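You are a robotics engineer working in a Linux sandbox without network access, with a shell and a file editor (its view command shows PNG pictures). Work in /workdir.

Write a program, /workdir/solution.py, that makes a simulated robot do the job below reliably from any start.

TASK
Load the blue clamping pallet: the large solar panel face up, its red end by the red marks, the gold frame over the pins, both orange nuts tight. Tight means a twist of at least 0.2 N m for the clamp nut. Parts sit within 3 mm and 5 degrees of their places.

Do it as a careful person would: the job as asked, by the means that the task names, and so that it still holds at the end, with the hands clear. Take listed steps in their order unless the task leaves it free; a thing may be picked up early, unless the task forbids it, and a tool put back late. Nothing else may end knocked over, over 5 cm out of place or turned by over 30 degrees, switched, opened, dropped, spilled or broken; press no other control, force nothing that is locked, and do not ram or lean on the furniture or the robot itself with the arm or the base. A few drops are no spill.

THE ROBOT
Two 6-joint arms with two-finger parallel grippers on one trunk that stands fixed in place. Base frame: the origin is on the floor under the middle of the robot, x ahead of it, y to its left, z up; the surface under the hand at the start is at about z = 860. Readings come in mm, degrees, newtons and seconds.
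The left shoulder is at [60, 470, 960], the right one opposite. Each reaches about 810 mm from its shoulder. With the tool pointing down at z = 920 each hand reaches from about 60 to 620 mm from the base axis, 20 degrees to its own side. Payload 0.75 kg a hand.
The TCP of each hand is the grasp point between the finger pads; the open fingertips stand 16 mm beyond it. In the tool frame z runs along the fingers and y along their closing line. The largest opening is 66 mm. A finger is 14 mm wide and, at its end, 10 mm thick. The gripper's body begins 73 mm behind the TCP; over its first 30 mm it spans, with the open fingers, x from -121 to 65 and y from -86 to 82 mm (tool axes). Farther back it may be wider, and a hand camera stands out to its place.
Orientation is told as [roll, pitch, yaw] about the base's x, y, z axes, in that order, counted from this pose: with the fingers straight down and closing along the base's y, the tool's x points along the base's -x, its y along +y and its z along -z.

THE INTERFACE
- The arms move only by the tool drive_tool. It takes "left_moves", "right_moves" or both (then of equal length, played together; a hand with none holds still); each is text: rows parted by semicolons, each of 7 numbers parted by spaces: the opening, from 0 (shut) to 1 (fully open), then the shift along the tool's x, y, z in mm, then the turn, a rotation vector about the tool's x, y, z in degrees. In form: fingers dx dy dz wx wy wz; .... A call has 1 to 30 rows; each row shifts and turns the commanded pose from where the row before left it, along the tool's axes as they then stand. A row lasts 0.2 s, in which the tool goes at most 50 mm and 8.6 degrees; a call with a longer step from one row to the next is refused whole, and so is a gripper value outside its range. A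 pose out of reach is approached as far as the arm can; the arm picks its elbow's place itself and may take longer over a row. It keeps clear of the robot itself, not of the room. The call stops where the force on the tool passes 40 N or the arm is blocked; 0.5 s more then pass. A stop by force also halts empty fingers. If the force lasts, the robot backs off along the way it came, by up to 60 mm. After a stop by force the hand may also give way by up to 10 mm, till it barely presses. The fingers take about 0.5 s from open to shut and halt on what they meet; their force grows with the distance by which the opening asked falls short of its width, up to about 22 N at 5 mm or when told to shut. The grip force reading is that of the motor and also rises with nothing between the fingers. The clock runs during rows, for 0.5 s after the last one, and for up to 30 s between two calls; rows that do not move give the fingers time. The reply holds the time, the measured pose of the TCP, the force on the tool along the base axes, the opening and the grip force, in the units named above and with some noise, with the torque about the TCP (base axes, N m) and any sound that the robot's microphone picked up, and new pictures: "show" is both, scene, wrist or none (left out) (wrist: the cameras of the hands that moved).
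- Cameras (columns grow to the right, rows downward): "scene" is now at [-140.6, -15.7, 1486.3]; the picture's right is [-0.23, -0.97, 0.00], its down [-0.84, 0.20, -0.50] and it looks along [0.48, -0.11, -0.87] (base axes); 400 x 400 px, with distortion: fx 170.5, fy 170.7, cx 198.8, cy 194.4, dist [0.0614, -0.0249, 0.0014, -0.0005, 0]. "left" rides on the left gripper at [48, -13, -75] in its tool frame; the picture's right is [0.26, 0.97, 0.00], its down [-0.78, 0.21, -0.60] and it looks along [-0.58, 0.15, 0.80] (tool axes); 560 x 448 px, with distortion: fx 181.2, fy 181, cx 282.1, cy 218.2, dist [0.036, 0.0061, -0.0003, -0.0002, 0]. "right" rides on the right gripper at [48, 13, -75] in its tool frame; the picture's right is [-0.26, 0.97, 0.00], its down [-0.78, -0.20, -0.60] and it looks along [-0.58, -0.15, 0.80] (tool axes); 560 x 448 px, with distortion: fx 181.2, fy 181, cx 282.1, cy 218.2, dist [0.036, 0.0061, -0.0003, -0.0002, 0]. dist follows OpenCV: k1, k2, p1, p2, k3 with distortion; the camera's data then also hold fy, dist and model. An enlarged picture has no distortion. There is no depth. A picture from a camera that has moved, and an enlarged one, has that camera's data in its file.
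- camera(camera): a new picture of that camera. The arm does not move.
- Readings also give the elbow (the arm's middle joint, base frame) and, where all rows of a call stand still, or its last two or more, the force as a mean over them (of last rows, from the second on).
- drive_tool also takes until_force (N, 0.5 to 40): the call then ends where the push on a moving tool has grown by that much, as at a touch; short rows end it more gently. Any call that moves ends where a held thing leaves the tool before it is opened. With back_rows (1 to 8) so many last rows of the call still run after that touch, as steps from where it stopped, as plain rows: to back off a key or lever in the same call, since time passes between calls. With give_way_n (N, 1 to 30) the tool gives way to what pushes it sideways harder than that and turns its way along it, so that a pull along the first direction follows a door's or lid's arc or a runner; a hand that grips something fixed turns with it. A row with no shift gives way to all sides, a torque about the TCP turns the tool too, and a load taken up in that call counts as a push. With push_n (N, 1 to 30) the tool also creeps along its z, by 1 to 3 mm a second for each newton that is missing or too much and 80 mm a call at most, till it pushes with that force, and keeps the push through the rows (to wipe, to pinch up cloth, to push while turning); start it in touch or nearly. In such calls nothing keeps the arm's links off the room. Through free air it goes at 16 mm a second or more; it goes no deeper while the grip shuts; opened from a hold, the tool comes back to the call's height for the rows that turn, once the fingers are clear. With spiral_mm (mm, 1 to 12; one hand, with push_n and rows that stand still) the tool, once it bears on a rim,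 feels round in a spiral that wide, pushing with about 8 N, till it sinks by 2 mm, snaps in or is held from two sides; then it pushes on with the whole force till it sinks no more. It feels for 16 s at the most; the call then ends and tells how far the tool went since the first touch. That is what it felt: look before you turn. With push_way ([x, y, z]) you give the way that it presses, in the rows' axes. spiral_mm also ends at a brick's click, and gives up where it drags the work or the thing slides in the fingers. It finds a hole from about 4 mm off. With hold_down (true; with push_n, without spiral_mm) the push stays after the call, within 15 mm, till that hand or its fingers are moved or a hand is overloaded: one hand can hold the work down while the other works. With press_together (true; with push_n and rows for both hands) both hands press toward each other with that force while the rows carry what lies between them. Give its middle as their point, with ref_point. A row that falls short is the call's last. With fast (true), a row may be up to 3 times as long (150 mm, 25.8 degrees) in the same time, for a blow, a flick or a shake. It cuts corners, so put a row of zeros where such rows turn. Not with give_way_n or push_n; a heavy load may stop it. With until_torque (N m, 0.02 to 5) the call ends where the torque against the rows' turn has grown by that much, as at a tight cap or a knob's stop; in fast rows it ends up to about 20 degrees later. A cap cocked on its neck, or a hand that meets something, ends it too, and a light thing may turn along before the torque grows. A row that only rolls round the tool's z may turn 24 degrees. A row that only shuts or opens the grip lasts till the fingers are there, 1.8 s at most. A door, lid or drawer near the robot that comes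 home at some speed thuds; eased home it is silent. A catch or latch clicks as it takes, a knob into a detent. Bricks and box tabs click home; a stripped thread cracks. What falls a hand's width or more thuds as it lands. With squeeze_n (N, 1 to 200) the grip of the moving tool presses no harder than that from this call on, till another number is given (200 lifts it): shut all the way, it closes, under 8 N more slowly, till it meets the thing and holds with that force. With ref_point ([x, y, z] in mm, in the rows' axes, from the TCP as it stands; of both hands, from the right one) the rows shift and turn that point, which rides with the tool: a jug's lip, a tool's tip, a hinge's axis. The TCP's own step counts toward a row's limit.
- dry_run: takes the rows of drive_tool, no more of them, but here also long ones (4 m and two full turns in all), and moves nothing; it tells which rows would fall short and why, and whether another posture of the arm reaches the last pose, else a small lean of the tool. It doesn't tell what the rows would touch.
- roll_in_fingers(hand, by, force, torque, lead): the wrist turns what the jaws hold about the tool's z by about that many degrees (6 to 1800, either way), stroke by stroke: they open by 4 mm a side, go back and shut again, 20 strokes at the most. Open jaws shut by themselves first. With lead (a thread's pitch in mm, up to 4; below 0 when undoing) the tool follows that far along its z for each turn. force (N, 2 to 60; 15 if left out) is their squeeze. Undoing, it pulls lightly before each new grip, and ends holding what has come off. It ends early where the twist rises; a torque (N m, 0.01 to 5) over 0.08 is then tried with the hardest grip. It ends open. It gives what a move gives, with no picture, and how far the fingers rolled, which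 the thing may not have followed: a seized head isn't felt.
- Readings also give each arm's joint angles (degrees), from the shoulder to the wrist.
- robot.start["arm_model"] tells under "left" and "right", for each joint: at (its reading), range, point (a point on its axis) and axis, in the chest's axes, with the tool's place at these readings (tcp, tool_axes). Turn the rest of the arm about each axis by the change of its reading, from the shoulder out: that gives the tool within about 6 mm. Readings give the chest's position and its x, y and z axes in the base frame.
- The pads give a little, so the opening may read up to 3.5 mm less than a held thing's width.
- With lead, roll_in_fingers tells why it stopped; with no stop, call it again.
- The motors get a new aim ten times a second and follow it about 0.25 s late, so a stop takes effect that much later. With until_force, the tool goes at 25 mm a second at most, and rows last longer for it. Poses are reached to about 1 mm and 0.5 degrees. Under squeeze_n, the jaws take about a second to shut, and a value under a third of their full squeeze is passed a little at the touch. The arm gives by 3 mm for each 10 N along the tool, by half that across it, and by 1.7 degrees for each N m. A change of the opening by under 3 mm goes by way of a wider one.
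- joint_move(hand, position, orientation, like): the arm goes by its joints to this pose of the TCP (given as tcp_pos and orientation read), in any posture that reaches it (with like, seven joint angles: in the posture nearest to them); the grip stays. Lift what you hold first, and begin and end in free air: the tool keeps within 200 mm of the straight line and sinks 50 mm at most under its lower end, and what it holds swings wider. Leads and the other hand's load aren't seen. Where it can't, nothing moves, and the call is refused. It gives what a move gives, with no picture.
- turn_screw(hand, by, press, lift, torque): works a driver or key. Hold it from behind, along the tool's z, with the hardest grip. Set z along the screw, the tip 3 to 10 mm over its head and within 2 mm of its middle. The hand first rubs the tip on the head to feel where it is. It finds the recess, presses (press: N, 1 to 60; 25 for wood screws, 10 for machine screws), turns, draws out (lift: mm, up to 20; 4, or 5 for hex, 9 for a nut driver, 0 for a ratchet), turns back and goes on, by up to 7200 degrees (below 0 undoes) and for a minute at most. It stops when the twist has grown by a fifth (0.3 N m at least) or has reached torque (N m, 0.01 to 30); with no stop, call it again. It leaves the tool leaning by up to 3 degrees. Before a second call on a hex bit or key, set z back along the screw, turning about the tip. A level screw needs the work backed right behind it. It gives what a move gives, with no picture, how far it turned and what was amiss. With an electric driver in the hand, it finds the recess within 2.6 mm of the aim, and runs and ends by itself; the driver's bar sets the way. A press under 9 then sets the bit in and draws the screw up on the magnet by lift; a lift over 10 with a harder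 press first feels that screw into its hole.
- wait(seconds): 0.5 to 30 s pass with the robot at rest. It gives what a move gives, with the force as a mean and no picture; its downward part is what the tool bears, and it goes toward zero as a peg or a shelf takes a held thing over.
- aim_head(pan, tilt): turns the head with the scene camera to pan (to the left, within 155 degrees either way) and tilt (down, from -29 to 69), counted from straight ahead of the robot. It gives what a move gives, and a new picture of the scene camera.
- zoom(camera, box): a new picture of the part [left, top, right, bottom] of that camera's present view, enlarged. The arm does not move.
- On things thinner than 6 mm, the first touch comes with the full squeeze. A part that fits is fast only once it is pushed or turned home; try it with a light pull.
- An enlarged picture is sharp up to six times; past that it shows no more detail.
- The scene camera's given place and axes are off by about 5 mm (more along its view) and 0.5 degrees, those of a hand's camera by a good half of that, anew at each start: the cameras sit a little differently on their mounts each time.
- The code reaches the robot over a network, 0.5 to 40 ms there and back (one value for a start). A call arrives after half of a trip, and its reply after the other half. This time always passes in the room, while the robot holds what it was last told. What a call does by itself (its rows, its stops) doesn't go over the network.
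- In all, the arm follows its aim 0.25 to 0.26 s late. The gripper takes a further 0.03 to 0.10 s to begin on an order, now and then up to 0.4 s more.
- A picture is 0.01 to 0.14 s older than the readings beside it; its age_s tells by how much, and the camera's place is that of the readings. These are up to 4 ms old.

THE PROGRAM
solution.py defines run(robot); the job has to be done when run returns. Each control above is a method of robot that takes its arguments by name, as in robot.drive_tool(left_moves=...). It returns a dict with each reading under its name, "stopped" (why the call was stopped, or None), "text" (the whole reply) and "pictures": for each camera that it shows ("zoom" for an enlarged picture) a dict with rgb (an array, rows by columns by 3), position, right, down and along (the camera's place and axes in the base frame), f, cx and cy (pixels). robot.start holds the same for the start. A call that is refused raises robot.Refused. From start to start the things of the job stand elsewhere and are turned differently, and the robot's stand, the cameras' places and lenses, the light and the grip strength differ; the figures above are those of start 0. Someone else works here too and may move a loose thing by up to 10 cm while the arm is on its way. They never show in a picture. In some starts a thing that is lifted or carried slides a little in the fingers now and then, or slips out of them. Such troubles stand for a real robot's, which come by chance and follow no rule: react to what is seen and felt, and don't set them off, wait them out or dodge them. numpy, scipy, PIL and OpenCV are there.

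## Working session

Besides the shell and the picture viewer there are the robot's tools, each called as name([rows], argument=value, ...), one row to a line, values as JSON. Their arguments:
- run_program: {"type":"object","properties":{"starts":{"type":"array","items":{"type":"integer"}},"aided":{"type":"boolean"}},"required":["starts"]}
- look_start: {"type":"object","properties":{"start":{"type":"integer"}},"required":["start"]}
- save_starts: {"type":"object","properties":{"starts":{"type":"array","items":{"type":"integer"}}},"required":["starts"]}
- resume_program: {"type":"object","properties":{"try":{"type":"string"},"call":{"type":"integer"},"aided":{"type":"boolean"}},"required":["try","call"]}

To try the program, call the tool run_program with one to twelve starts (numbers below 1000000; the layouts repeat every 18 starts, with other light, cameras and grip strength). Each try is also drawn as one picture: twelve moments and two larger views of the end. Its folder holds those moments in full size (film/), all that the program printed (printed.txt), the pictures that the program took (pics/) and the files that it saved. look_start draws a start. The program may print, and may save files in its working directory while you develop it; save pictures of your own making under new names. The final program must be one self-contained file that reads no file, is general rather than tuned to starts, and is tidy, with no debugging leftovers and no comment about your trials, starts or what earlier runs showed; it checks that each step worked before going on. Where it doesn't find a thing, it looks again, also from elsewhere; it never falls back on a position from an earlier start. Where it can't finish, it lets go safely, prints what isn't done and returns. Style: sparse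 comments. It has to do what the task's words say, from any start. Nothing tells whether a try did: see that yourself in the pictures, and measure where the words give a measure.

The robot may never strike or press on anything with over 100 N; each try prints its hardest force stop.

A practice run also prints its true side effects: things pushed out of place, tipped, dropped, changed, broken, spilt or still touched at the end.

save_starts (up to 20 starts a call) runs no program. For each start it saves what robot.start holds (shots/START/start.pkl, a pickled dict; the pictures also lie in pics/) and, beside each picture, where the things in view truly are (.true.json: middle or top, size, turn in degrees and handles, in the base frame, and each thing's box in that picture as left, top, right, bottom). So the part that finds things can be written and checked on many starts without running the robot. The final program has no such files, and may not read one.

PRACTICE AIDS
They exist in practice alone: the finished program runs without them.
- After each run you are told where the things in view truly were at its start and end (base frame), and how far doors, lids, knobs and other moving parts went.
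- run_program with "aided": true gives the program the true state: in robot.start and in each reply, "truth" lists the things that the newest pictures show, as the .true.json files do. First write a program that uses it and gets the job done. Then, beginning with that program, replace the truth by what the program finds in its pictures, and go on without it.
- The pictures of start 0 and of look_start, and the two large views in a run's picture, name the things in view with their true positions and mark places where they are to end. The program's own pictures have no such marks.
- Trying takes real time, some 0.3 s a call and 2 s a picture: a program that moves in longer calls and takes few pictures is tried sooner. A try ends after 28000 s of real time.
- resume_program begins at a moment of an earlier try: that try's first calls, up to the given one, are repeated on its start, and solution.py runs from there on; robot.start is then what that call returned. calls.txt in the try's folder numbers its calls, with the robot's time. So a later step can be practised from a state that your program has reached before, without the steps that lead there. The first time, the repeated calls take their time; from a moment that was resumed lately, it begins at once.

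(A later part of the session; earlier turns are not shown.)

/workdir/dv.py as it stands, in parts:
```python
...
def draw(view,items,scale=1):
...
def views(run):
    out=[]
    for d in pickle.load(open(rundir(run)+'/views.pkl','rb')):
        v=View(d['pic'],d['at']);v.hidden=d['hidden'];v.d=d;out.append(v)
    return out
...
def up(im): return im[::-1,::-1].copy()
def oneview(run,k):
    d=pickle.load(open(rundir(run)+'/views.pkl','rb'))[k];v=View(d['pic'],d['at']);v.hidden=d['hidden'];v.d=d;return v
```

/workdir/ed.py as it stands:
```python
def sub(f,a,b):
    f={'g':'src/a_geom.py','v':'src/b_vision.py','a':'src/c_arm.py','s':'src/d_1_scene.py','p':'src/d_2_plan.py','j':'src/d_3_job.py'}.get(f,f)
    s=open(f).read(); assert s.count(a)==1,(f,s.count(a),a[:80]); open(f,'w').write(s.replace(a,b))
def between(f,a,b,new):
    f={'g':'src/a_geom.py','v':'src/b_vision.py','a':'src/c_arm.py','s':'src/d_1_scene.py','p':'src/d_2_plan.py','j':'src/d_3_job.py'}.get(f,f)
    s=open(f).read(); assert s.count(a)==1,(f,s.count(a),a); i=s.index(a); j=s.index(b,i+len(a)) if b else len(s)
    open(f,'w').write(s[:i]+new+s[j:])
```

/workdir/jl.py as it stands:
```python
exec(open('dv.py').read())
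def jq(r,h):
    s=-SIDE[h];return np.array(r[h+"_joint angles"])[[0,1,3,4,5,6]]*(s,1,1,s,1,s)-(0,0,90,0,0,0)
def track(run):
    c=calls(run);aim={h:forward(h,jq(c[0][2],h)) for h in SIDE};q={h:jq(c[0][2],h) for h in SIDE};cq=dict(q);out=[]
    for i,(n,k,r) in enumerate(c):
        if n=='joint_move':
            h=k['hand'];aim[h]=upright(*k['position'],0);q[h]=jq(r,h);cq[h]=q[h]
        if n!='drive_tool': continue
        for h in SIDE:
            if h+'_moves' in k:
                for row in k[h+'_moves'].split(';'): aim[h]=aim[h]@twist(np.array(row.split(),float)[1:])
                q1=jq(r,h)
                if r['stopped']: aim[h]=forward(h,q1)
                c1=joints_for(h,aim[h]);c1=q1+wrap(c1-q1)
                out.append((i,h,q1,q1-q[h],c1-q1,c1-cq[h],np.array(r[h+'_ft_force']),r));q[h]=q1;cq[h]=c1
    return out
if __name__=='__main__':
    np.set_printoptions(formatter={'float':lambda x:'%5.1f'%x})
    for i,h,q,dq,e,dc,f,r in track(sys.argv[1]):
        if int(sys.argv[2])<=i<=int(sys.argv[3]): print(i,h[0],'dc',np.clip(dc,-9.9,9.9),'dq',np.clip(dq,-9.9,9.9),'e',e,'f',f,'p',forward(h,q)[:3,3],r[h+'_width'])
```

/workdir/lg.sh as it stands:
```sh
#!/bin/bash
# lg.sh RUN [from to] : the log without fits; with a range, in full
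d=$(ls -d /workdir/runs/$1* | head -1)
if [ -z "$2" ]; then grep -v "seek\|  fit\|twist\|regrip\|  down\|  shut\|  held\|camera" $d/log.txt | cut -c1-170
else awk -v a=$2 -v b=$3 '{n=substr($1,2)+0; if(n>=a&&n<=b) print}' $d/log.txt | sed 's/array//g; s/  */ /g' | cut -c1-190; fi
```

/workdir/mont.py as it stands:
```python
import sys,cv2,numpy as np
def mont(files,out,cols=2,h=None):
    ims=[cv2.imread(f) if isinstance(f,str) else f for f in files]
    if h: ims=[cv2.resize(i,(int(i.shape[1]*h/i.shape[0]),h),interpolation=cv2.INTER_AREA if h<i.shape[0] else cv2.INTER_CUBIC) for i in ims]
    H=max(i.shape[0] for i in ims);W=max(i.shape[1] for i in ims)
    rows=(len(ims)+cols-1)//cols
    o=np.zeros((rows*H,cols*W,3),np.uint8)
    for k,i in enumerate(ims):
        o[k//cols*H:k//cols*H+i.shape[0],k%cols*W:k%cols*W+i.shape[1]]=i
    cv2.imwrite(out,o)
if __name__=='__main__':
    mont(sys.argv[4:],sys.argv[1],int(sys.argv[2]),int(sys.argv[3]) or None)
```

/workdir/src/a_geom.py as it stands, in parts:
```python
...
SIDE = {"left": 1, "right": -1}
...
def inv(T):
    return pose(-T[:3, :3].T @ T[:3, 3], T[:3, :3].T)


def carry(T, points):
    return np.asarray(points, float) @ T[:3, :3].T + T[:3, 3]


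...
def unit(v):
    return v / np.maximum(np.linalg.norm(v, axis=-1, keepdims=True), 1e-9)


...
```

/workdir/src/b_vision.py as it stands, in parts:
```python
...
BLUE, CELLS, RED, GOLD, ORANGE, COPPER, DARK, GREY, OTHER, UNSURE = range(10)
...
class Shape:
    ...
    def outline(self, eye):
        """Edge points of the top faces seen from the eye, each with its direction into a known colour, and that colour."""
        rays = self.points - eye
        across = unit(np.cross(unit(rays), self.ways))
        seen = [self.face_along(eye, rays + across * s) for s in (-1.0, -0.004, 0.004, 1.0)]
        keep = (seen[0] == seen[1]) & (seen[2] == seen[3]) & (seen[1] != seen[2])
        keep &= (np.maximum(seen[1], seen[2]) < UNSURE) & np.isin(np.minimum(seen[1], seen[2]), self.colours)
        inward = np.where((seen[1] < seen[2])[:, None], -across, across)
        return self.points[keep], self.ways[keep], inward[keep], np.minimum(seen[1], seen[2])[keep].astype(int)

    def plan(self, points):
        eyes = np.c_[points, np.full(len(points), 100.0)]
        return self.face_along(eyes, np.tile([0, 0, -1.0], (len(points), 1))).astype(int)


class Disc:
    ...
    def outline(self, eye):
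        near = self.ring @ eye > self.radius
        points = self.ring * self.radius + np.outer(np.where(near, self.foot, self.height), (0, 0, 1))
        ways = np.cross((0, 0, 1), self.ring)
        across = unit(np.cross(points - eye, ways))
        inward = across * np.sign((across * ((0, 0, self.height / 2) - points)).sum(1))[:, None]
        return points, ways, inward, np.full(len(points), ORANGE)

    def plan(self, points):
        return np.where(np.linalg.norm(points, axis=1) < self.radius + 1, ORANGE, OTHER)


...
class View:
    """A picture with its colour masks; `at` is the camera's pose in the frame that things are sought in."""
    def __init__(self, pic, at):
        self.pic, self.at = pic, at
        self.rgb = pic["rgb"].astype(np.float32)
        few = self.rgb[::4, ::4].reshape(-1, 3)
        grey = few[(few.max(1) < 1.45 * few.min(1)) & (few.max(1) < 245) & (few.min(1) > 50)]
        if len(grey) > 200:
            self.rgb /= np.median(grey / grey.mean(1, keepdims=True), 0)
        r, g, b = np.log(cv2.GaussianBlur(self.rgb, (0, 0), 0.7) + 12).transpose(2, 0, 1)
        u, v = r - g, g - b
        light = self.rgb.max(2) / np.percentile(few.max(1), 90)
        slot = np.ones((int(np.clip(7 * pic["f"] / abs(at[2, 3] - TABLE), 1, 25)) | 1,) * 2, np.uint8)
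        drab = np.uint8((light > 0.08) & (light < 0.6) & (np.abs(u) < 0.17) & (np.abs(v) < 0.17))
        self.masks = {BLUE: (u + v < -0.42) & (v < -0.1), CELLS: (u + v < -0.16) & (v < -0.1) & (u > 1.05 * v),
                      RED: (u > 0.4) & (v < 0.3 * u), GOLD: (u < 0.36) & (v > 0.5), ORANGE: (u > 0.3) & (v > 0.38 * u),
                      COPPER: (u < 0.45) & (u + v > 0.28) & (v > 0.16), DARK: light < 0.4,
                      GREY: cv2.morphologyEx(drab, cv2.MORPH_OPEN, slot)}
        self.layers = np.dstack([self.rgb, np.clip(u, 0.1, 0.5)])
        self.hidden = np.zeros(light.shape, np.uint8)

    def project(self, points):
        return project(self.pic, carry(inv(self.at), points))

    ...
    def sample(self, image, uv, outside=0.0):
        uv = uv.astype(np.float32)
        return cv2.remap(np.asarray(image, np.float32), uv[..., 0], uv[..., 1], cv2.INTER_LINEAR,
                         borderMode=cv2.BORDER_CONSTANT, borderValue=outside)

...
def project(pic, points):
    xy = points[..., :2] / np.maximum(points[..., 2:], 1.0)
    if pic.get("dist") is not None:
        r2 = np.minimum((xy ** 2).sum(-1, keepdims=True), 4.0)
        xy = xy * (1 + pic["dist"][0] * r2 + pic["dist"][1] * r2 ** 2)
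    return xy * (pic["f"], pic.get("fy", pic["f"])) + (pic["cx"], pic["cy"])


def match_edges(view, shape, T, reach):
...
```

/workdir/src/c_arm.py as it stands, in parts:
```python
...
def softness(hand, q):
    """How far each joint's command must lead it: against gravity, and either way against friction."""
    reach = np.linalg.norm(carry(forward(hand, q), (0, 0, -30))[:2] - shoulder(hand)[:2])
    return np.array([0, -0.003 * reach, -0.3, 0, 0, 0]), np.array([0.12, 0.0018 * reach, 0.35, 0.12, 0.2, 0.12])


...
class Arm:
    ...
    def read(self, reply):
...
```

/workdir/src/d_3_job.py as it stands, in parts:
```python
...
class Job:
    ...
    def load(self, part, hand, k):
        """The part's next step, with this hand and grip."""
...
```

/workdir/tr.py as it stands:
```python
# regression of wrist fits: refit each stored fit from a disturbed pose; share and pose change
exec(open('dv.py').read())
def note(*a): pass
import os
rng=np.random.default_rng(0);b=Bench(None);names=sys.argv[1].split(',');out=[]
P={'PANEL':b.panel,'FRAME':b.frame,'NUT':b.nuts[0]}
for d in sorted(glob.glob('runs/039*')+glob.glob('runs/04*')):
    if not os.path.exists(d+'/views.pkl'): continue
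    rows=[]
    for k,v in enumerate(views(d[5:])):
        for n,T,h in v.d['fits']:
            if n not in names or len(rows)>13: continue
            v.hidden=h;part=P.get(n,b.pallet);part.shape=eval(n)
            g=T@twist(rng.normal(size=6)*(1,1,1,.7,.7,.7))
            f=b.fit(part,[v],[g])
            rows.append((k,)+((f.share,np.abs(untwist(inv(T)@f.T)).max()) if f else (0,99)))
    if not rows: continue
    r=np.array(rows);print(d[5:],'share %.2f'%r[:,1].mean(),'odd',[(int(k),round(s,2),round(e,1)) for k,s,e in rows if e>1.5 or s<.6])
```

View /workdir/tmp/a.png

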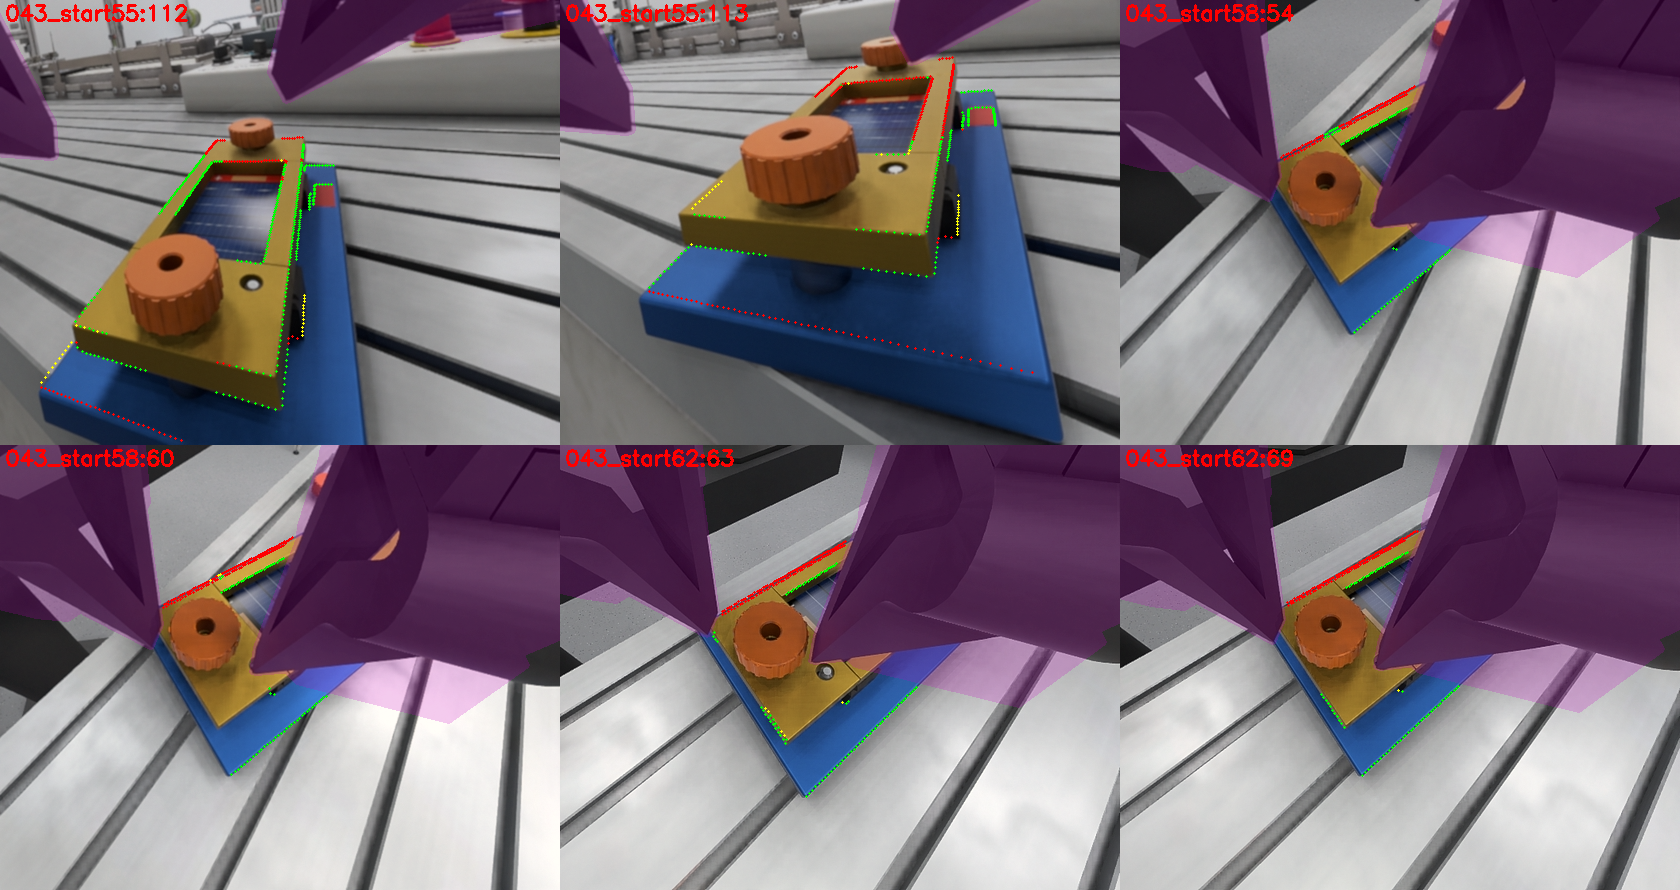

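```bash
cd /workdir && cat > tmp/gc.py <<'E'
exec(open('/workdir/dv.py').read())
np.set_printoptions(precision=2,suppress=True,linewidth=200)
def stats(v,n,T,h,want):
    v.hidden=h;sh=eval(n)
    p,w,inw,c=sh.outline(carry(inv(T),v.at[:3,3]));m=c==want
    if m.sum()<5: return None
    uv=v.project(carry(T,p[m]));d=unit(v.project(carry(T,p[m]+.2*inw[m]))-uv)
    q=(uv+2*d)[None];ok=v.sample(v.hidden,q,1.)[0]==0
    l=np.log(v.sample(v.rgb,q)[0][ok]+12);return np.c_[l[:,0]-l[:,1],l[:,1]-l[:,2]]
for a in ['043_start55:113','043_start58:54','043_start62:63']:
    run,k=a.split(':');v=oneview(run,int(k));r=stats(v,*v.d['fits'][0],GOLD)
    print(a,'u',np.percentile(r[:,0],[3,10,30,50,90]),'v',np.percentile(r[:,1],[3,10,30,50,90]))
for d in sorted(glob.glob('runs/043*'))[::2]:
    rows=[]
    for dd in pickle.load(open(d+'/views.pkl','rb'))[::3]:
        for n,T,h in dd['fits']:
            if n in('FRAME','PALLET_WITH_FRAME'):
                r=stats(View(dd['pic'],dd['at']),n,T,h,GOLD)
                if r is not None: rows.append(r)
    r=np.vstack(rows);print(d,'u',np.percentile(r[:,0],[3,10,50,90,97]),'v',np.percentile(r[:,1],[3,10,30,50,90]),'u/v',np.percentile(r[:,0]/np.maximum(r[:,1],.01),[50,90,97]))
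E
python3 tmp/gc.py
```

```text
043_start55:113 u [0.12 0.13 0.15 0.16 0.18] v [0.28 0.33 0.38 0.41 0.62]
043_start58:54 u [0.19 0.19 0.19 0.19 0.2 ] v [0.73 0.73 0.74 0.75 0.76]
043_start62:63 u [0.18 0.19 0.19 0.2  0.25] v [0.74 0.75 0.77 0.78 0.84]
runs/043_start54 u [0.14 0.18 0.19 0.21 0.22] v [0.63 0.69 0.74 0.76 0.82] u/v [0.26 0.28 0.3 ]
runs/043_start56 u [0.14 0.17 0.2  0.22 0.25] v [0.39 0.6  0.73 0.77 0.83] u/v [0.26 0.34 0.4 ]
runs/043_start58 u [0.15 0.17 0.19 0.21 0.22] v [0.46 0.55 0.66 0.72 0.78] u/v [0.27 0.32 0.36]
runs/043_start60 u [0.18 0.19 0.2  0.22 0.23] v [0.58 0.69 0.74 0.76 0.81] u/v [0.26 0.3  0.35]
runs/043_start62 u [0.18 0.18 0.2  0.22 0.24] v [0.59 0.64 0.72 0.75 0.8 ] u/v [0.27 0.31 0.33]
runs/043_start65 u [0.17 0.18 0.19 0.21 0.23] v [0.66 0.69 0.74 0.76 0.81] u/v [0.26 0.28 0.3 ]
```

```bash
cd /workdir && cat > tmp/z.py <<'E'
exec(open('/workdir/dv.py').read())
v=oneview('043_start62',63);n,T,h=v.d['fits'][0];v.hidden=h
im=up(draw(v,[(eval(n),T,h)],3));raw=up(cv2.resize(v.pic['rgb'][...,::-1],None,fx=3,fy=3))
cv2.imwrite('tmp/a.png',np.hstack([im[240:1100,380:1000],raw[240:1100,380:1000]]))
p,uv,nn,off=match_edges(v,eval(n),T,6);print(np.c_[p,off][::5].round(1))
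E
python3 tmp/z.py
```

```text
[[-31.6 -42.3  10.    nan]
 [-24.  -42.3  10.    nan]
 [-16.5 -42.3  10.    nan]
 [ -9.  -42.3  10.    nan]
 [ -1.5 -42.3  10.    nan]
 [  6.  -42.3  10.    nan]
 [ 13.5 -42.3  10.    nan]
 [ 21.  -42.3  10.    nan]
 [ 28.6 -42.3  10.    nan]
 [ 36.1 -42.3  10.    nan]
 [ 43.6 -42.3  10.    nan]
 [ 51.1 -42.3  10.    nan]
 [ 58.6 -42.3  10.    nan]
 [ 16.5  42.3  10.    0. ]
 [ 24.   42.3  10.    0. ]
 [ 31.6  42.3  10.    0.1]
 [ 39.1  42.3  10.    0. ]
 [ 46.6  42.3  10.    0. ]
 [ 54.1  42.3  10.   -0. ]
 [ 61.6  42.3  10.   -0. ]
 [ 69.1  42.3  10.   -0. ]
 [ 76.6  42.3  10.    0.1]
 [ 42.4 -27.8  29.    nan]
 [ 50.  -27.8  29.    nan]
 [ 57.5 -27.8  29.    nan]
 [ 65.1 -27.8  29.    nan]
 [ 73.8  11.8  21.   -0.1]
 [ 73.8  19.2  21.   -0.1]
 [ 73.8  26.6  21.    0.4]
 [ 73.8  19.2  29.   -1.3]
 [ 73.8  26.6  29.   -2.6]
 [ -3.8 -27.8  29.    nan]
 [  3.8 -27.8  29.    nan]
 [ 11.3 -27.8  29.    nan]
 [ 18.9 -27.8  29.    nan]
 [ 26.4 -27.8  29.    nan]
 [ 33.9 -27.8  29.    nan]
 [  5.3 -20.2  29.   -0.1]
 [ 12.8 -20.2  29.   -0. ]
 [ 20.4 -20.2  29.    0. ]
 [ 27.9 -20.2  29.    0. ]
 [ 35.5 -20.2  29.    0.2]]
```

View /workdir/tmp/a.png

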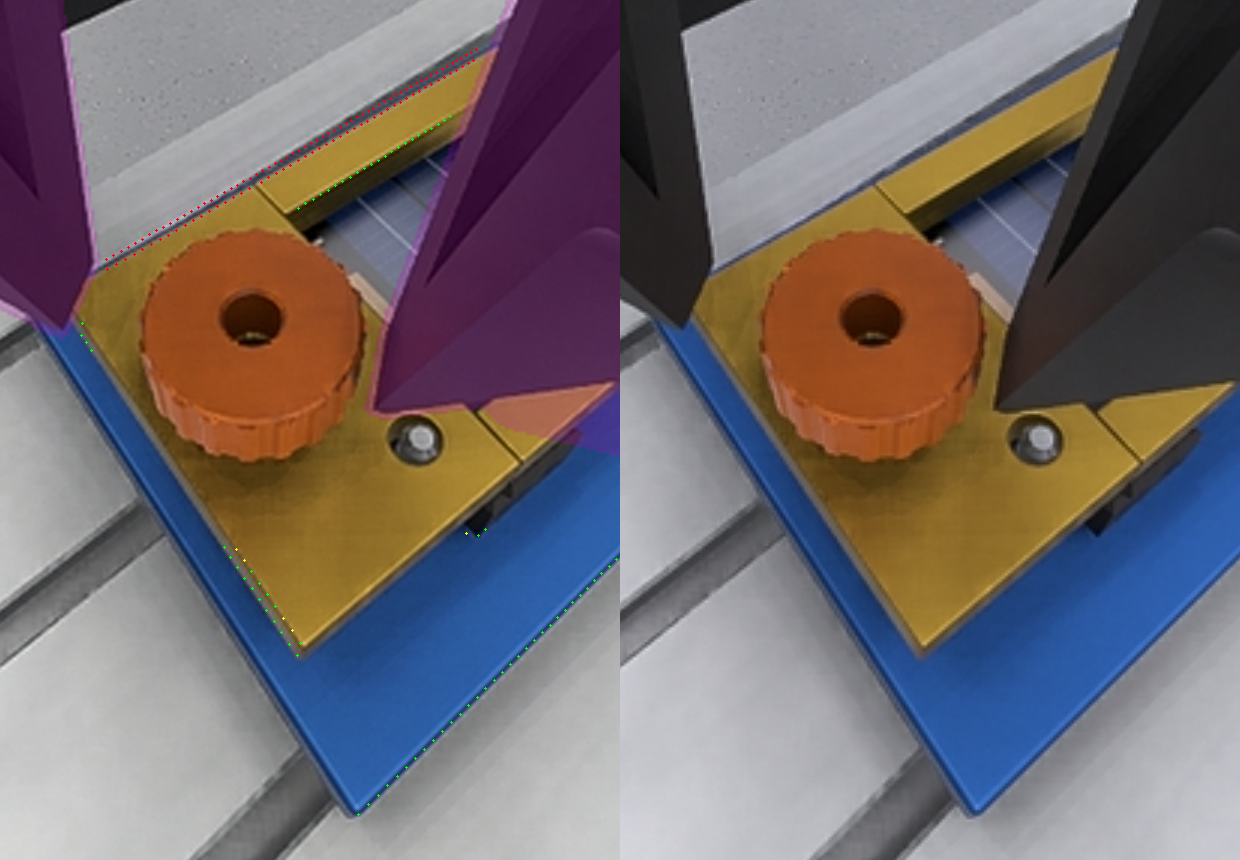

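```bash
cd /workdir && sed -i "s/glob.glob('runs\/039\*')+glob.glob('runs\/04\*')/glob.glob(sys.argv[2] if len(sys.argv)>2 else 'runs\/04[3-9]*')/; s/or len(rows)>13/or len(rows)>40/" tr.py && python3 tr.py PALLET_WITH_FRAME > tmp/n0.txt; python3 - <<'E'
exec(open('/workdir/ed.py').read())
between('v','        keep &= (np.maximum(seen[1], seen[2]) < UNSURE)','\n    def plan(self, points):\n        eyes','''        colour = np.where((seen[1] == GOLD) | (seen[2] == GOLD), GOLD, np.minimum(seen[1], seen[2]))
        keep &= (np.maximum(seen[1], seen[2]) < UNSURE) & np.isin(colour, self.colours)
        inward = np.where((seen[1] == colour)[:, None], -across, across)
        return self.points[keep], self.ways[keep], inward[keep], colour[keep].astype(int)
''')
sub('v','GOLD: (u < 0.36) & (v > 0.5)','GOLD: (u < 0.36) & (v > 0.3) & (u < 0.6 * v)')
E
python3 tr.py PALLET_WITH_FRAME > tmp/n1.txt; paste -d'\n' tmp/n0.txt tmp/n1.txt | sed 's/np.float64//g' | cut -c1-200; ./lg.sh 043_start54 345 354; ./lg.sh 043_start59 20 31
```

```text
043_start54 share 0.87 odd []
043_start54 share 0.88 odd [(102, 0.71, (1.7))]
043_start55 share 0.83 odd [(67, 0.73, (1.6)), (113, 0.5, (3.2)), (119, 0, 99), (125, 0, 99), (131, 0.46, (0.1))]
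043_start55 share 0.89 odd [(67, 0.76, (1.6)), (113, 0.74, (3.7)), (119, 0.7, (2.2)), (125, 0.68, (2.2)), (131, 0.77, (3.0))]
043_start56 share 0.87 odd [(83, 0.98, (2.5)), (85, 0.98, (2.1)), (87, 0.99, (1.9)), (91, 0.97, (1.8)), (96, 0.58, (0.0)), (114, 0.53, (0.0))]
043_start56 share 0.85 odd [(83, 0.98, (2.5)), (85, 0.98, (2.0)), (87, 0.99, (1.9)), (91, 0.97, (1.8))]
043_start57 share 0.85 odd [(102, 0.49, (0.0)), (119, 0.54, (0.4))]
043_start57 share 0.85 odd []
043_start58 share 0.73 odd [(54, 0, 99), (60, 0, 99), (72, 0, 99), (80, 0, 99), (86, 0.48, (0.8)), (120, 0.55, (0.0))]
043_start58 share 0.82 odd [(60, 0.64, (1.6))]
043_start59 share 0.72 odd [(55, 0, 99), (57, 0.51, (0.2)), (59, 0.51, (0.2)), (61, 0.57, (0.5)), (88, 0.59, (0.4)), (90, 0.9, (2.1)), (97, 0.56, (0.0)), (107, 0.53, (0.0))]
043_start59 share 0.79 odd [(90, 0.9, (2.1))]
043_start60 share 0.84 odd [(104, 0.57, (0.0)), (115, 0.52, (1.2))]
043_start60 share 0.83 odd []
043_start61 share 0.86 odd [(92, 0.51, (0.1)), (104, 0.57, (0.2))]
043_start61 share 0.83 odd []
043_start62 share 0.78 odd [(63, 0, 99), (69, 0, 99), (75, 1.0, (2.7)), (81, 0, 99), (83, 0, 99), (85, 0, 99), (91, 0, 99), (131, 0.55, (0.0))]
043_start62 share 0.86 odd [(75, 1.0, (2.6)), (93, 0.63, (1.5))]
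043_start64 share 0.87 odd [(69, 0.93, (4.5)), (73, 0.6, (0.3)), (75, 0.54, (0.7)), (81, 0.96, (3.8)), (113, 0.52, (1.6))]
043_start64 share 0.84 odd [(75, 0.54, (0.7))]
043_start65 share 0.87 odd [(48, 0.95, (3.7)), (50, 0.96, (1.8)), (52, 0.52, (2.8)), (54, 0.64, (2.4)), (92, 0.55, (0.1))]
043_start65 share 0.87 odd [(48, 0.72, (3.1)), (50, 0.96, (1.8)), (52, 0.71, (2.3)), (54, 0.72, (2.1))]
043_start69 share 0.88 odd [(103, 0.85, (4.5)), (104, 0.47, (1.7)), (121, 0.55, (8.6))]
043_start69 share 0.89 odd [(103, 0.85, (4.5)), (104, 0.62, (1.9)), (121, 0.69, (5.1))]
#348 fit pallet 74 300 0.87 [349.01 47.64 0.58 34.82 0.47 0.42] [0.16 0.14 0.27 0.24 0.21 0.07]
#349 seek nut [(0.84, ([399.66, 80.91, 29.16, 0. ]))]
#349 fit nut 75 136 0.94 [398.65 82.5 29.8 34.82 0.47 0.42] [0.07 0.16 0.29 0.2 0.2 0.2 ]
#349 nut at 60.33 0.25 29.88 [349.01 47.64 0.58 34.82 0.47 0.42] ('true', [357.0, 53.0, 878.0], 34.0) (896.0, 131.0)
#350 TAKE nut left 24 [ 0. 0. 5. -0. -0. -120.]
#353 seek nut [(-0.02, ([465.43, 161.18, -0.03, 0. ]))]
#353 fit nut 76 0 0.0 [432.43 196.18 -0.03 8.09 -0.01 -0.01] [15. 15. 4. 0.2 0.2 0.2]
#353 TROUBLE the nut is not where it was
#20 seek board [(0.66, ([ 404.17, -195.71, 0. , 104.45]))]
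#20 fit board 6 153 0.76 [ 397.02 -200.89 4.25 101.29 -1.68 0.3 ] [0.41 0.49 0.6 0.23 0.26 0.2 ]
#20 TAKE panel right 88 [ -16. 0. -1.83 -15.61 10.91 -178.38]
#22 seek panel [(0.71, ([ 343.9 , -195.2 , 10.17, 109.1 ]))]
#22 fit panel 7 285 0.99 [ 343.55 -195.03 9.09 113.01 -13.26 -3.54] [0.09 0.1 0.35 0.54 0.38 0.12]
#30 fit panel 8 0 0.0 [ 343.55 -195.03 9.09 113.01 -13.26 -3.54] [15. 15. 15. 12. 12. 8.]
#30 TROUBLE the panel is not where it was
```

```bash
cd /workdir && ./lg.sh 043_start58 655 712 | grep -v "seek\|fit" | cut -c1-150; python3 jl.py 043_start58 700 712 | cut -c1-200;  python3 jl.py 043_start60 545 584 | cut -c1-200
```

```text
#662 PLAN nut [37.83]
#662 SHIFT pallet left 2 [ 465.39 143.06 -110.12] [449. -21.24 -95.12]
#665 USE left [ 0.14 0.63 -1.01 1.26 -1.08 3.05] [0.34 0.3 0.46 0.12 0.24 0.39] [ 467.18 142.12 -0.33 -112.7 -0.03 1.28]
#665 TAKE pallet left 2 [-35. 0. 14.39 0. -20. 0. ]
#679 down [-0.14 0.12 0.28 -0.08 0.15 0.2 ] [-0.7 0.2 3.5]
#681 shut 57.9 [-0.7 1.5 2.8] [ 0.18 0.3 1.94 -0.1 -0.11 0.07]
#691 USE right [-0. -0.41 0.33 0.82 1.06 -2.61] [0.32 0.42 0.74 0.13 0.37 0.33] [432.72 -22.33 0.12 -94.16 -0.06 0.34]
#695 USE left [ 0.14 0.36 -0.8 1.32 -0.87 2.27] [0.35 0.25 0.44 0.11 0.22 0.34] [451.38 -17.49 -0.29 -93.65 -0.1 0.08]
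#710 BRACE left 0.0 [-1.49 -2.7 2.19 -0.21 0.13 -0.31] [-0.2 0.6 1.5]
#710 TROUBLE the nut is not held
700 l dc [  0.0  -0.1   0.1  -0.1  -0.2   0.6] dq [  0.0   0.1   0.2  -0.2  -0.1   0.4] e [  0.3  -0.8   0.7  -0.9  -0.4   0.9] f [ -2.4   1.6   3.0] p [449.3  53.9 934.2] 65.9
702 l dc [  0.3  -0.2   2.7  -3.9  -1.6   4.4] dq [  0.3   0.0   2.3  -3.5  -1.4   4.5] e [  0.3  -0.9   1.0  -1.2  -0.6   0.8] f [  2.5  -1.6   3.3] p [448.8  55.7 927.6] 65.9
703 l dc [ -0.1   1.1   0.3  -0.6  -0.5   0.7] dq [  0.1   0.8   0.5  -0.9  -0.5   1.1] e [  0.1  -0.6   0.8  -0.9  -0.6   0.5] f [  1.0  -0.4   4.7] p [449.3  56.4 918.7] 65.9
704 l dc [ -0.1   0.6   0.2  -0.5  -0.3   0.7] dq [  0.0   0.5   0.4  -0.4  -0.3   0.8] e [  0.1  -0.5   0.7  -1.0  -0.6   0.4] f [  1.8   0.0   4.6] p [448.7  57.1 912.3] 65.9
705 l dc [ -0.0   0.4  -0.3  -0.5  -0.3   0.6] dq [  0.0   0.6   0.0  -0.2  -0.3   0.2] e [  0.1  -0.7   0.4  -1.3  -0.6   0.8] f [ -5.7   3.8   3.4] p [449.3  57.1 906.8] 65.9
706 l dc [  0.0  -1.9   0.1  -0.2   0.2   0.3] dq [  0.0   0.0   0.0  -0.6  -0.2   0.4] e [  0.1  -2.7   0.5  -0.8  -0.2   0.7] f [  4.1  -2.8  -4.2] p [450.4  56.2 907.9] 65.9
707 l dc [  0.0  -0.4   0.0   0.4   0.2  -0.2] dq [  0.0  -0.1   0.0   0.2   0.0  -0.2] e [  0.1  -3.0   0.5  -0.6  -0.0   0.6] f [  9.4  -5.2  -5.4] p [450.3  56.5 908.5] 65.9
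708 l dc [  0.0  -0.3   0.0   0.2   0.2   0.2] dq [  0.0  -0.2   0.0   0.5   0.2   0.1] e [  0.1  -3.1   0.5  -0.9  -0.0   0.7] f [  5.3  -4.3  -5.1] p [449.5  57.1 909.4] 65.9
709 l dc [  0.1   2.1   0.3  -0.5  -0.5   0.4] dq [  0.0  -0.1   0.2  -0.3  -0.2   0.4] e [  0.2  -0.9   0.6  -1.0  -0.3   0.7] f [  1.5  -0.9   2.7] p [449.6  57.1 909.7] 65.9
710 l dc [  0.0   0.0  -0.0   0.0  -0.0  -0.0] dq [  0.2   0.0   0.1   0.0  -0.1  -0.1] e [ -0.0  -0.9   0.5  -1.0  -0.2   0.8] f [ -0.2   0.6   1.5] p [451.0  58.8 909.1] 0.0
711 l dc [  0.2  -0.4   0.2   0.0  -0.1  -0.2] dq [  0.0   0.0   0.0   0.2   0.0  -0.4] e [  0.2  -1.2   0.6  -1.2  -0.4   1.0] f [  0.8  -0.3   1.1] p [450.9  59.1 908.6] 0.0
712 l dc [  0.0   0.0   0.0   0.0   0.0  -0.0] dq [  0.0   0.1   0.0  -0.4  -0.1   0.6] e [  0.2  -1.3   0.6  -0.8  -0.3   0.4] f [  0.9  -1.8   1.7] p [451.4  58.5 908.5] 37.9
545 r dc [  0.0   0.0   0.0  -0.0  -0.0   9.9] dq [  0.0   0.1  -0.5   0.2   0.2   9.9] e [ -0.0  -1.5   0.3   0.1  -0.5   0.6] f [ -7.6 -15.4  -4.1] p [305.6  19.4 926.8] 38.3
546 r dc [  0.0  -0.0   0.0  -0.0   0.0   5.0] dq [  0.0  -0.1   0.0   0.2   0.0   5.1] e [ -0.0  -1.4   0.3  -0.1  -0.5   0.5] f [ -2.2  -4.2  -0.8] p [305.0  19.8 927.7] 38.3
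547 r dc [  0.0   0.0   0.0   0.0   0.0   5.0] dq [  0.0   0.0   0.1  -0.2  -0.3   5.4] e [ -0.0  -1.4   0.2   0.1  -0.2   0.1] f [ -1.8  -3.6  -0.7] p [305.9  20.1 927.2] 38.3
549 r dc [ -0.4   1.3   2.9   0.4  -2.4  -0.6] dq [ -0.4   0.7   2.4   0.5  -2.1  -0.3] e [ -0.1  -0.8   0.7  -0.0  -0.5  -0.2] f [  2.0   3.3   3.9] p [306.8  17.0 907.9] 38.3
550 r dc [  0.1  -0.6  -1.2   0.3   0.5  -0.3] dq [  0.0   0.1  -0.2   0.3   0.1  -0.5] e [  0.0  -1.5  -0.3  -0.0  -0.1   0.1] f [ -1.4  -0.7   0.8] p [306.0  17.8 907.9] 38.3
551 r dc [  0.0   0.0   0.0   0.0  -0.0  -0.0] dq [  0.0   0.0  -0.2   0.0   0.3  -0.1] e [  0.0  -1.5  -0.1  -0.0  -0.4   0.2] f [ -9.0 -17.6  -1.4] p [305.9  17.6 909.0] 23.6
552 r dc [  0.0   0.2   0.2   0.3  -0.3  -0.6] dq [  0.0   0.0   0.0   0.1   0.0  -0.2] e [  0.0  -1.3   0.1   0.2  -0.7  -0.2] f [ -7.4 -14.1   0.3] p [305.5  17.7 909.0] 23.6
553 r dc [  0.0   0.0   0.0   0.0   0.0   9.9] dq [  0.1   0.0   0.0   0.4  -0.3   9.9] e [ -0.1  -1.3   0.1  -0.2  -0.4   1.1] f [ -2.6  -2.1   0.2] p [303.9  19.7 908.9] 23.6
554 r dc [  0.0   0.0   0.0   0.0   0.0   9.9] dq [  0.0   0.0   0.0   0.0  -0.1   9.9] e [ -0.1  -1.3   0.1  -0.2  -0.3   1.5] f [ -2.5  -2.5  -0.3] p [304.0  20.0 908.9] 23.6
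555 r dc [  0.0   0.0   0.0  -0.0  -0.0   6.0] dq [  0.0   0.0   0.0   0.0  -0.1   6.4] e [ -0.1  -1.3   0.1  -0.2  -0.2   1.1] f [  2.3   5.5   4.3] p [304.2  20.3 908.9] 23.6
556 r dc [ -0.0   0.0   0.0   0.0  -0.0   6.0] dq [  0.1   0.0   0.0  -0.1  -0.1   5.8] e [ -0.2  -1.3   0.1  -0.1  -0.1   1.3] f [ -0.9  -0.8   3.4] p [303.8  20.9 908.9] 23.6
557 r dc [  0.0   0.0   0.0   0.0   0.0   6.0] dq [  0.0   0.1   0.0   0.1   0.0   6.4] e [ -0.2  -1.4   0.1  -0.2  -0.1   0.9] f [ -1.7  -1.3  -0.3] p [303.4  21.0 907.9] 23.6
558 r dc [  0.0   0.0   0.0   0.0   0.0   6.0] dq [  0.0   0.0   0.0   0.0   0.0   5.6] e [ -0.2  -1.4   0.1  -0.2  -0.1   1.3] f [  2.4   5.3   4.1] p [303.4  21.0 907.9] 23.6
559 r dc [  0.0   0.0   0.0  -0.0   0.0   6.0] dq [  0.0   0.0   0.0   0.0  -0.1   6.0] e [ -0.2  -1.4   0.1  -0.2   0.0   1.3] f [  0.6   4.2   3.1] p [303.6  21.3 907.9] 23.6
560 r dc [  0.0   0.0   0.0   0.0   0.0   6.0] dq [  0.1   0.0   0.0  -0.1   0.0   6.3] e [ -0.3  -1.4   0.1  -0.1   0.0   1.0] f [  1.5   4.3   3.9] p [303.0  21.6 907.9] 23.6
561 r dc [  0.0   0.0   0.0   0.0  -0.0   6.0] dq [  0.0   0.0   0.0   0.1   0.1   5.7] e [ -0.3  -1.4   0.1  -0.2  -0.1   1.3] f [  0.8   3.4   1.4] p [302.6  21.4 907.9] 23.6
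562 r dc [  0.0   0.0   0.0   0.0   0.0   6.0] dq [  0.0   0.1  -0.4   0.0   0.2   5.9] e [ -0.3  -1.5   0.5  -0.2  -0.3   1.4] f [  0.5   4.8   1.2] p [302.9  22.1 909.0] 23.7
563 r dc [  0.0   0.0   0.0   0.0  -0.0   6.0] dq [  0.0   0.0   0.2   0.0  -0.2   6.0] e [ -0.3  -1.5   0.3  -0.2  -0.1   1.4] f [  4.8  14.6   6.8] p [302.9  22.0 908.0] 24.1
564 r dc [  0.3   0.1  -0.8   0.5   0.1  -1.8] dq [  0.0   0.0  -0.2   0.2   0.3   0.0] e [  0.0  -1.4  -0.3   0.1  -0.3  -0.4] f [ -7.1 -13.9   0.1] p [302.1  22.1 909.0] 24.1
565 r dc [  0.0   0.0   0.0   0.0   0.0   0.0] dq [  0.0   0.0  -0.5   0.0   0.1  -0.5] e [  0.0  -1.4   0.2   0.1  -0.4   0.1] f [ -3.1  -6.3  -1.6] p [302.8  23.5 911.6] 38.2
566 r dc [ -0.0  -0.2  -1.3   0.2   0.8  -0.5] dq [  0.0   0.1  -1.3   0.3   0.8  -0.4] e [  0.0  -1.7   0.2  -0.0  -0.3  -0.0] f [ -5.9 -13.6  -3.9] p [302.8  25.8 917.4] 38.2
567 r dc [  0.0   0.0  -0.0   0.0   0.0  -9.9] dq [  0.0   0.0  -0.3   0.1   0.1  -9.9] e [  0.0  -1.7   0.5  -0.1  -0.4  -0.6] f [  4.1   9.6   4.5] p [302.8  26.7 918.9] 38.2
568 r dc [  0.0   0.0   0.0   0.0   0.0   5.0] dq [  0.0   0.0   0.0   0.0   0.0   4.0] e [  0.0  -1.7   0.5  -0.1  -0.4   0.4] f [ -1.7  -3.6  -0.9] p [302.8  26.7 918.9] 38.2
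569 r dc [ -0.0   0.0  -0.0   0.0   0.0   5.0] dq [ -0.1   0.0   0.2   0.0  -0.1   5.0] e [  0.1  -1.7   0.3  -0.1  -0.3   0.4] f [  5.1  11.0   3.1] p [303.5  25.9 917.9] 38.2
571 r dc [  0.5   0.3   2.0  -1.7  -0.9   0.5] dq [  0.4  -0.1   1.9  -1.6  -0.9   0.8] e [  0.2  -1.3   0.4  -0.3  -0.3   0.2] f [  4.5   6.7   3.1] p [303.3  21.6 909.2] 38.2
572 r dc [ -0.2  -0.1  -0.9   0.5   0.3  -0.6] dq [  0.0   0.1  -1.0   0.0   0.6  -0.3] e [  0.0  -1.5   0.5   0.3  -0.6  -0.1] f [ -7.6 -16.6  -2.9] p [304.1  23.1 913.4] 38.2
573 r dc [  0.0  -0.0   0.0   0.0  -0.0   0.0] dq [  0.0  -0.1   0.0   0.1  -0.1   0.0] e [  0.0  -1.4   0.5   0.2  -0.5  -0.1] f [  5.0   8.5   7.5] p [303.9  23.6 914.4] 23.8
574 r dc [ -0.7  -2.4   2.6   0.1  -1.2  -0.9] dq [ -0.3  -1.0   2.0   0.5  -1.3  -1.1] e [ -0.4  -2.8   1.1  -0.2  -0.4   0.1] f [  8.2  20.8   3.5] p [303.9  21.0 913.4] 23.8
575 r dc [ -0.5  -0.7   1.3   0.1  -0.7  -0.7] dq [ -0.3  -0.9   1.6   0.3  -1.0  -0.6] e [ -0.6  -2.6   0.8  -0.4  -0.0  -0.0] f [  6.4  21.1   4.7] p [304.6  18.3 913.6] 24.2
576 r dc [  0.6   1.3  -0.7   0.6  -0.6  -0.4] dq [  0.0  -0.1   0.2   0.1  -0.1  -0.2] e [  0.0  -1.2  -0.1   0.2  -0.6  -0.2] f [ -6.4 -11.8   0.0] p [304.2  18.1 913.5] 24.2
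577 r dc [  0.0   0.0   0.0   0.0   0.0   6.0] dq [ -0.1   0.0   0.0   0.1  -0.2   5.1] e [  0.1  -1.2  -0.1   0.1  -0.4   0.7] f [ -0.4  -2.6   1.5] p [305.0  18.4 913.5] 24.1
578 r dc [  0.0   0.0   0.0   0.0   0.0   6.0] dq [  0.0   0.0   0.0   0.0  -0.2   6.3] e [  0.1  -1.2  -0.1   0.1  -0.2   0.4] f [ -3.1  -7.1  -0.4] p [305.3  19.1 913.5] 23.9
579 r dc [  0.0   0.0   0.0   0.0   0.0   6.0] dq [ -0.1   0.0   0.0   0.0   0.0   6.1] e [  0.2  -1.2  -0.1   0.1  -0.2   0.3] f [ -4.0 -10.5   0.6] p [306.1  18.6 913.5] 23.5
580 r dc [  0.0   0.0   0.0   0.0  -0.0   6.0] dq [  0.0   0.0  -0.1   0.0   0.1   5.7] e [  0.2  -1.2   0.0   0.1  -0.3   0.6] f [ -8.1 -17.4   0.1] p [306.2  18.7 914.1] 23.1
581 r dc [  0.0   0.0   0.0   0.0   0.0   6.0] dq [  0.0   0.0   0.0   0.0   0.0   6.0] e [  0.2  -1.2   0.0   0.1  -0.3   0.6] f [ -3.0  -6.1  -0.6] p [306.2  18.7 914.1] 23.2
582 r dc [ -0.3   1.2  -0.0  -0.1   0.2   5.6] dq [ -0.1   0.0   0.0   0.0  -0.1   6.2] e [  0.0  -0.0   0.0   0.0  -0.0   0.0] f [  2.7   5.4   2.0] p [307.2  18.6 914.1] 0.0
583 r dc [  0.0   0.0   0.1   0.1   0.0  -0.1] dq [  0.0   0.0   0.1   0.1   0.0  -0.1] e [  0.0  -0.0   0.0   0.0   0.0   0.0] f [  2.5   5.6   1.7] p [306.7  18.4 913.5] 0.0
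584 r dc [ -0.0   0.0   0.0   0.0   0.0   0.0] dq [ -0.1   0.0   0.0   0.1   0.0   0.0] e [  0.1  -0.0   0.0  -0.1   0.0   0.0] f [  0.4   2.5   0.8] p [307.2  18.1 913.5] 37.9
```

```bash
cd /workdir && cat jl.py | head -30; cat > tmp/sag.py <<'E'
exec(open('jl.py').read().split("if __name__")[0])
np.set_printoptions(precision=2,suppress=True,linewidth=200)
for d in sorted(glob.glob('runs/043*')):
    tk=track(d[5:])
    for hand in SIDE:
        R=[]
        for i,h,q,dq,e,dc,f,r in tk:
            if h!=hand or r[h+'_width']<30 or r[h+'_tcp_pos'][2]<915 or 49<r[h+'_width']<58: continue
            sag,play=softness(h,q)
            R.append(np.r_[dq,e-sag,play])
        R=np.array(R);out=[]
        for j in (1,2):
            up_,dn=R[R[:,j]>.4,6+j],R[R[:,j]<-.4,6+j]
            out.append('j%d mid %.2f play %.2f (model %.2f) sd %.2f'%(j+1,(np.median(up_)+np.median(dn))/2,(np.median(up_)-np.median(dn))/2,R[:,12+j].mean(),(up_.std()+dn.std())/2))
        print(d[9:],hand[0],' | '.join(out))
E
python3 tmp/sag.py
```

```text
exec(open('dv.py').read())
def jq(r,h):
    s=-SIDE[h];return np.array(r[h+"_joint angles"])[[0,1,3,4,5,6]]*(s,1,1,s,1,s)-(0,0,90,0,0,0)
def track(run):
    c=calls(run);aim={h:forward(h,jq(c[0][2],h)) for h in SIDE};q={h:jq(c[0][2],h) for h in SIDE};cq=dict(q);out=[]
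    for i,(n,k,r) in enumerate(c):
        if n=='joint_move':
            h=k['hand'];aim[h]=upright(*k['position'],0);q[h]=jq(r,h);cq[h]=q[h]
        if n!='drive_tool': continue
        for h in SIDE:
            if h+'_moves' in k:
                for row in k[h+'_moves'].split(';'): aim[h]=aim[h]@twist(np.array(row.split(),float)[1:])
                q1=jq(r,h)
                if r['stopped']: aim[h]=forward(h,q1)
                c1=joints_for(h,aim[h]);c1=q1+wrap(c1-q1)
                out.append((i,h,q1,q1-q[h],c1-q1,c1-cq[h],np.array(r[h+'_ft_force']),r));q[h]=q1;cq[h]=c1
    return out
if __name__=='__main__':
    np.set_printoptions(formatter={'float':lambda x:'%5.1f'%x})
    for i,h,q,dq,e,dc,f,r in track(sys.argv[1]):
        if int(sys.argv[2])<=i<=int(sys.argv[3]): print(i,h[0],'dc',np.clip(dc,-9.9,9.9),'dq',np.clip(dq,-9.9,9.9),'e',e,'f',f,'p',forward(h,q)[:3,3],r[h+'_width'])
start54 l j2 mid 0.23 play 0.95 (model 0.85) sd 0.42 | j3 mid -0.02 play 0.30 (model 0.35) sd 0.40
start54 r j2 mid 0.01 play 1.03 (model 0.86) sd 0.44 | j3 mid 0.08 play 0.45 (model 0.35) sd 0.42
start55 l j2 mid -0.08 play 1.10 (model 0.90) sd 0.37 | j3 mid 0.42 play 0.22 (model 0.35) sd 0.59
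start55 r j2 mid 0.22 play 0.73 (model 0.99) sd 0.72 | j3 mid 0.58 play 0.49 (model 0.35) sd 0.90
start56 l j2 mid -0.12 play 0.99 (model 0.85) sd 0.50 | j3 mid 0.39 play 0.28 (model 0.35) sd 0.44
start56 r j2 mid 0.21 play 1.01 (model 0.95) sd 0.47 | j3 mid 0.05 play 0.33 (model 0.35) sd 0.52
start57 l j2 mid 0.11 play 1.03 (model 0.88) sd 0.58 | j3 mid -0.12 play 0.38 (model 0.35) sd 0.44
start57 r j2 mid 0.25 play 0.93 (model 0.83) sd 0.53 | j3 mid 0.01 play 0.50 (model 0.35) sd 0.49
start58 l j2 mid -0.05 play 1.07 (model 0.90) sd 0.50 | j3 mid 0.54 play 0.39 (model 0.35) sd 0.40
start58 r j2 mid 0.19 play 0.89 (model 0.94) sd 0.56 | j3 mid -0.03 play 0.44 (model 0.35) sd 0.41
start59 l j2 mid 0.17 play 1.05 (model 0.84) sd 0.39 | j3 mid -0.20 play 0.20 (model 0.35) sd 0.43
start59 r j2 mid 0.11 play 0.98 (model 0.78) sd 0.49 | j3 mid 0.01 play 0.50 (model 0.35) sd 0.44
start60 l j2 mid 0.23 play 1.13 (model 0.77) sd 0.44 | j3 mid 0.84 play 0.21 (model 0.35) sd 0.71
start60 r j2 mid 0.43 play 0.73 (model 0.89) sd 0.76 | j3 mid 0.11 play 0.32 (model 0.35) sd 0.70
start61 l j2 mid 0.20 play 1.09 (model 0.79) sd 0.67 | j3 mid 0.47 play 0.16 (model 0.35) sd 0.75
start61 r j2 mid 0.29 play 0.92 (model 0.84) sd 0.47 | j3 mid -0.12 play 0.39 (model 0.35) sd 0.40
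start62 l j2 mid -0.32 play 1.03 (model 0.77) sd 0.46 | j3 mid 0.83 play 0.30 (model 0.35) sd 0.77
start62 r j2 mid 1.55 play 0.91 (model 0.91) sd 0.79 | j3 mid -0.11 play 0.30 (model 0.35) sd 0.57
start64 l j2 mid 0.16 play 1.09 (model 0.79) sd 0.53 | j3 mid 1.08 play 0.36 (model 0.35) sd 0.71
start64 r j2 mid 0.38 play 1.01 (model 0.92) sd 0.61 | j3 mid -0.15 play 0.35 (model 0.35) sd 0.54
start65 l j2 mid -0.12 play 1.11 (model 0.84) sd 0.24 | j3 mid 0.63 play 0.10 (model 0.35) sd 0.56
start65 r j2 mid 0.09 play 1.09 (model 0.97) sd 0.58 | j3 mid -0.09 play 0.45 (model 0.35) sd 0.56
start69 l j2 mid 0.24 play 1.04 (model 0.84) sd 0.34 | j3 mid -0.15 play 0.36 (model 0.35) sd 0.53
start69 r j2 mid 0.10 play 0.93 (model 0.85) sd 0.49 | j3 mid 0.07 play 0.46 (model 0.35) sd 0.69
```

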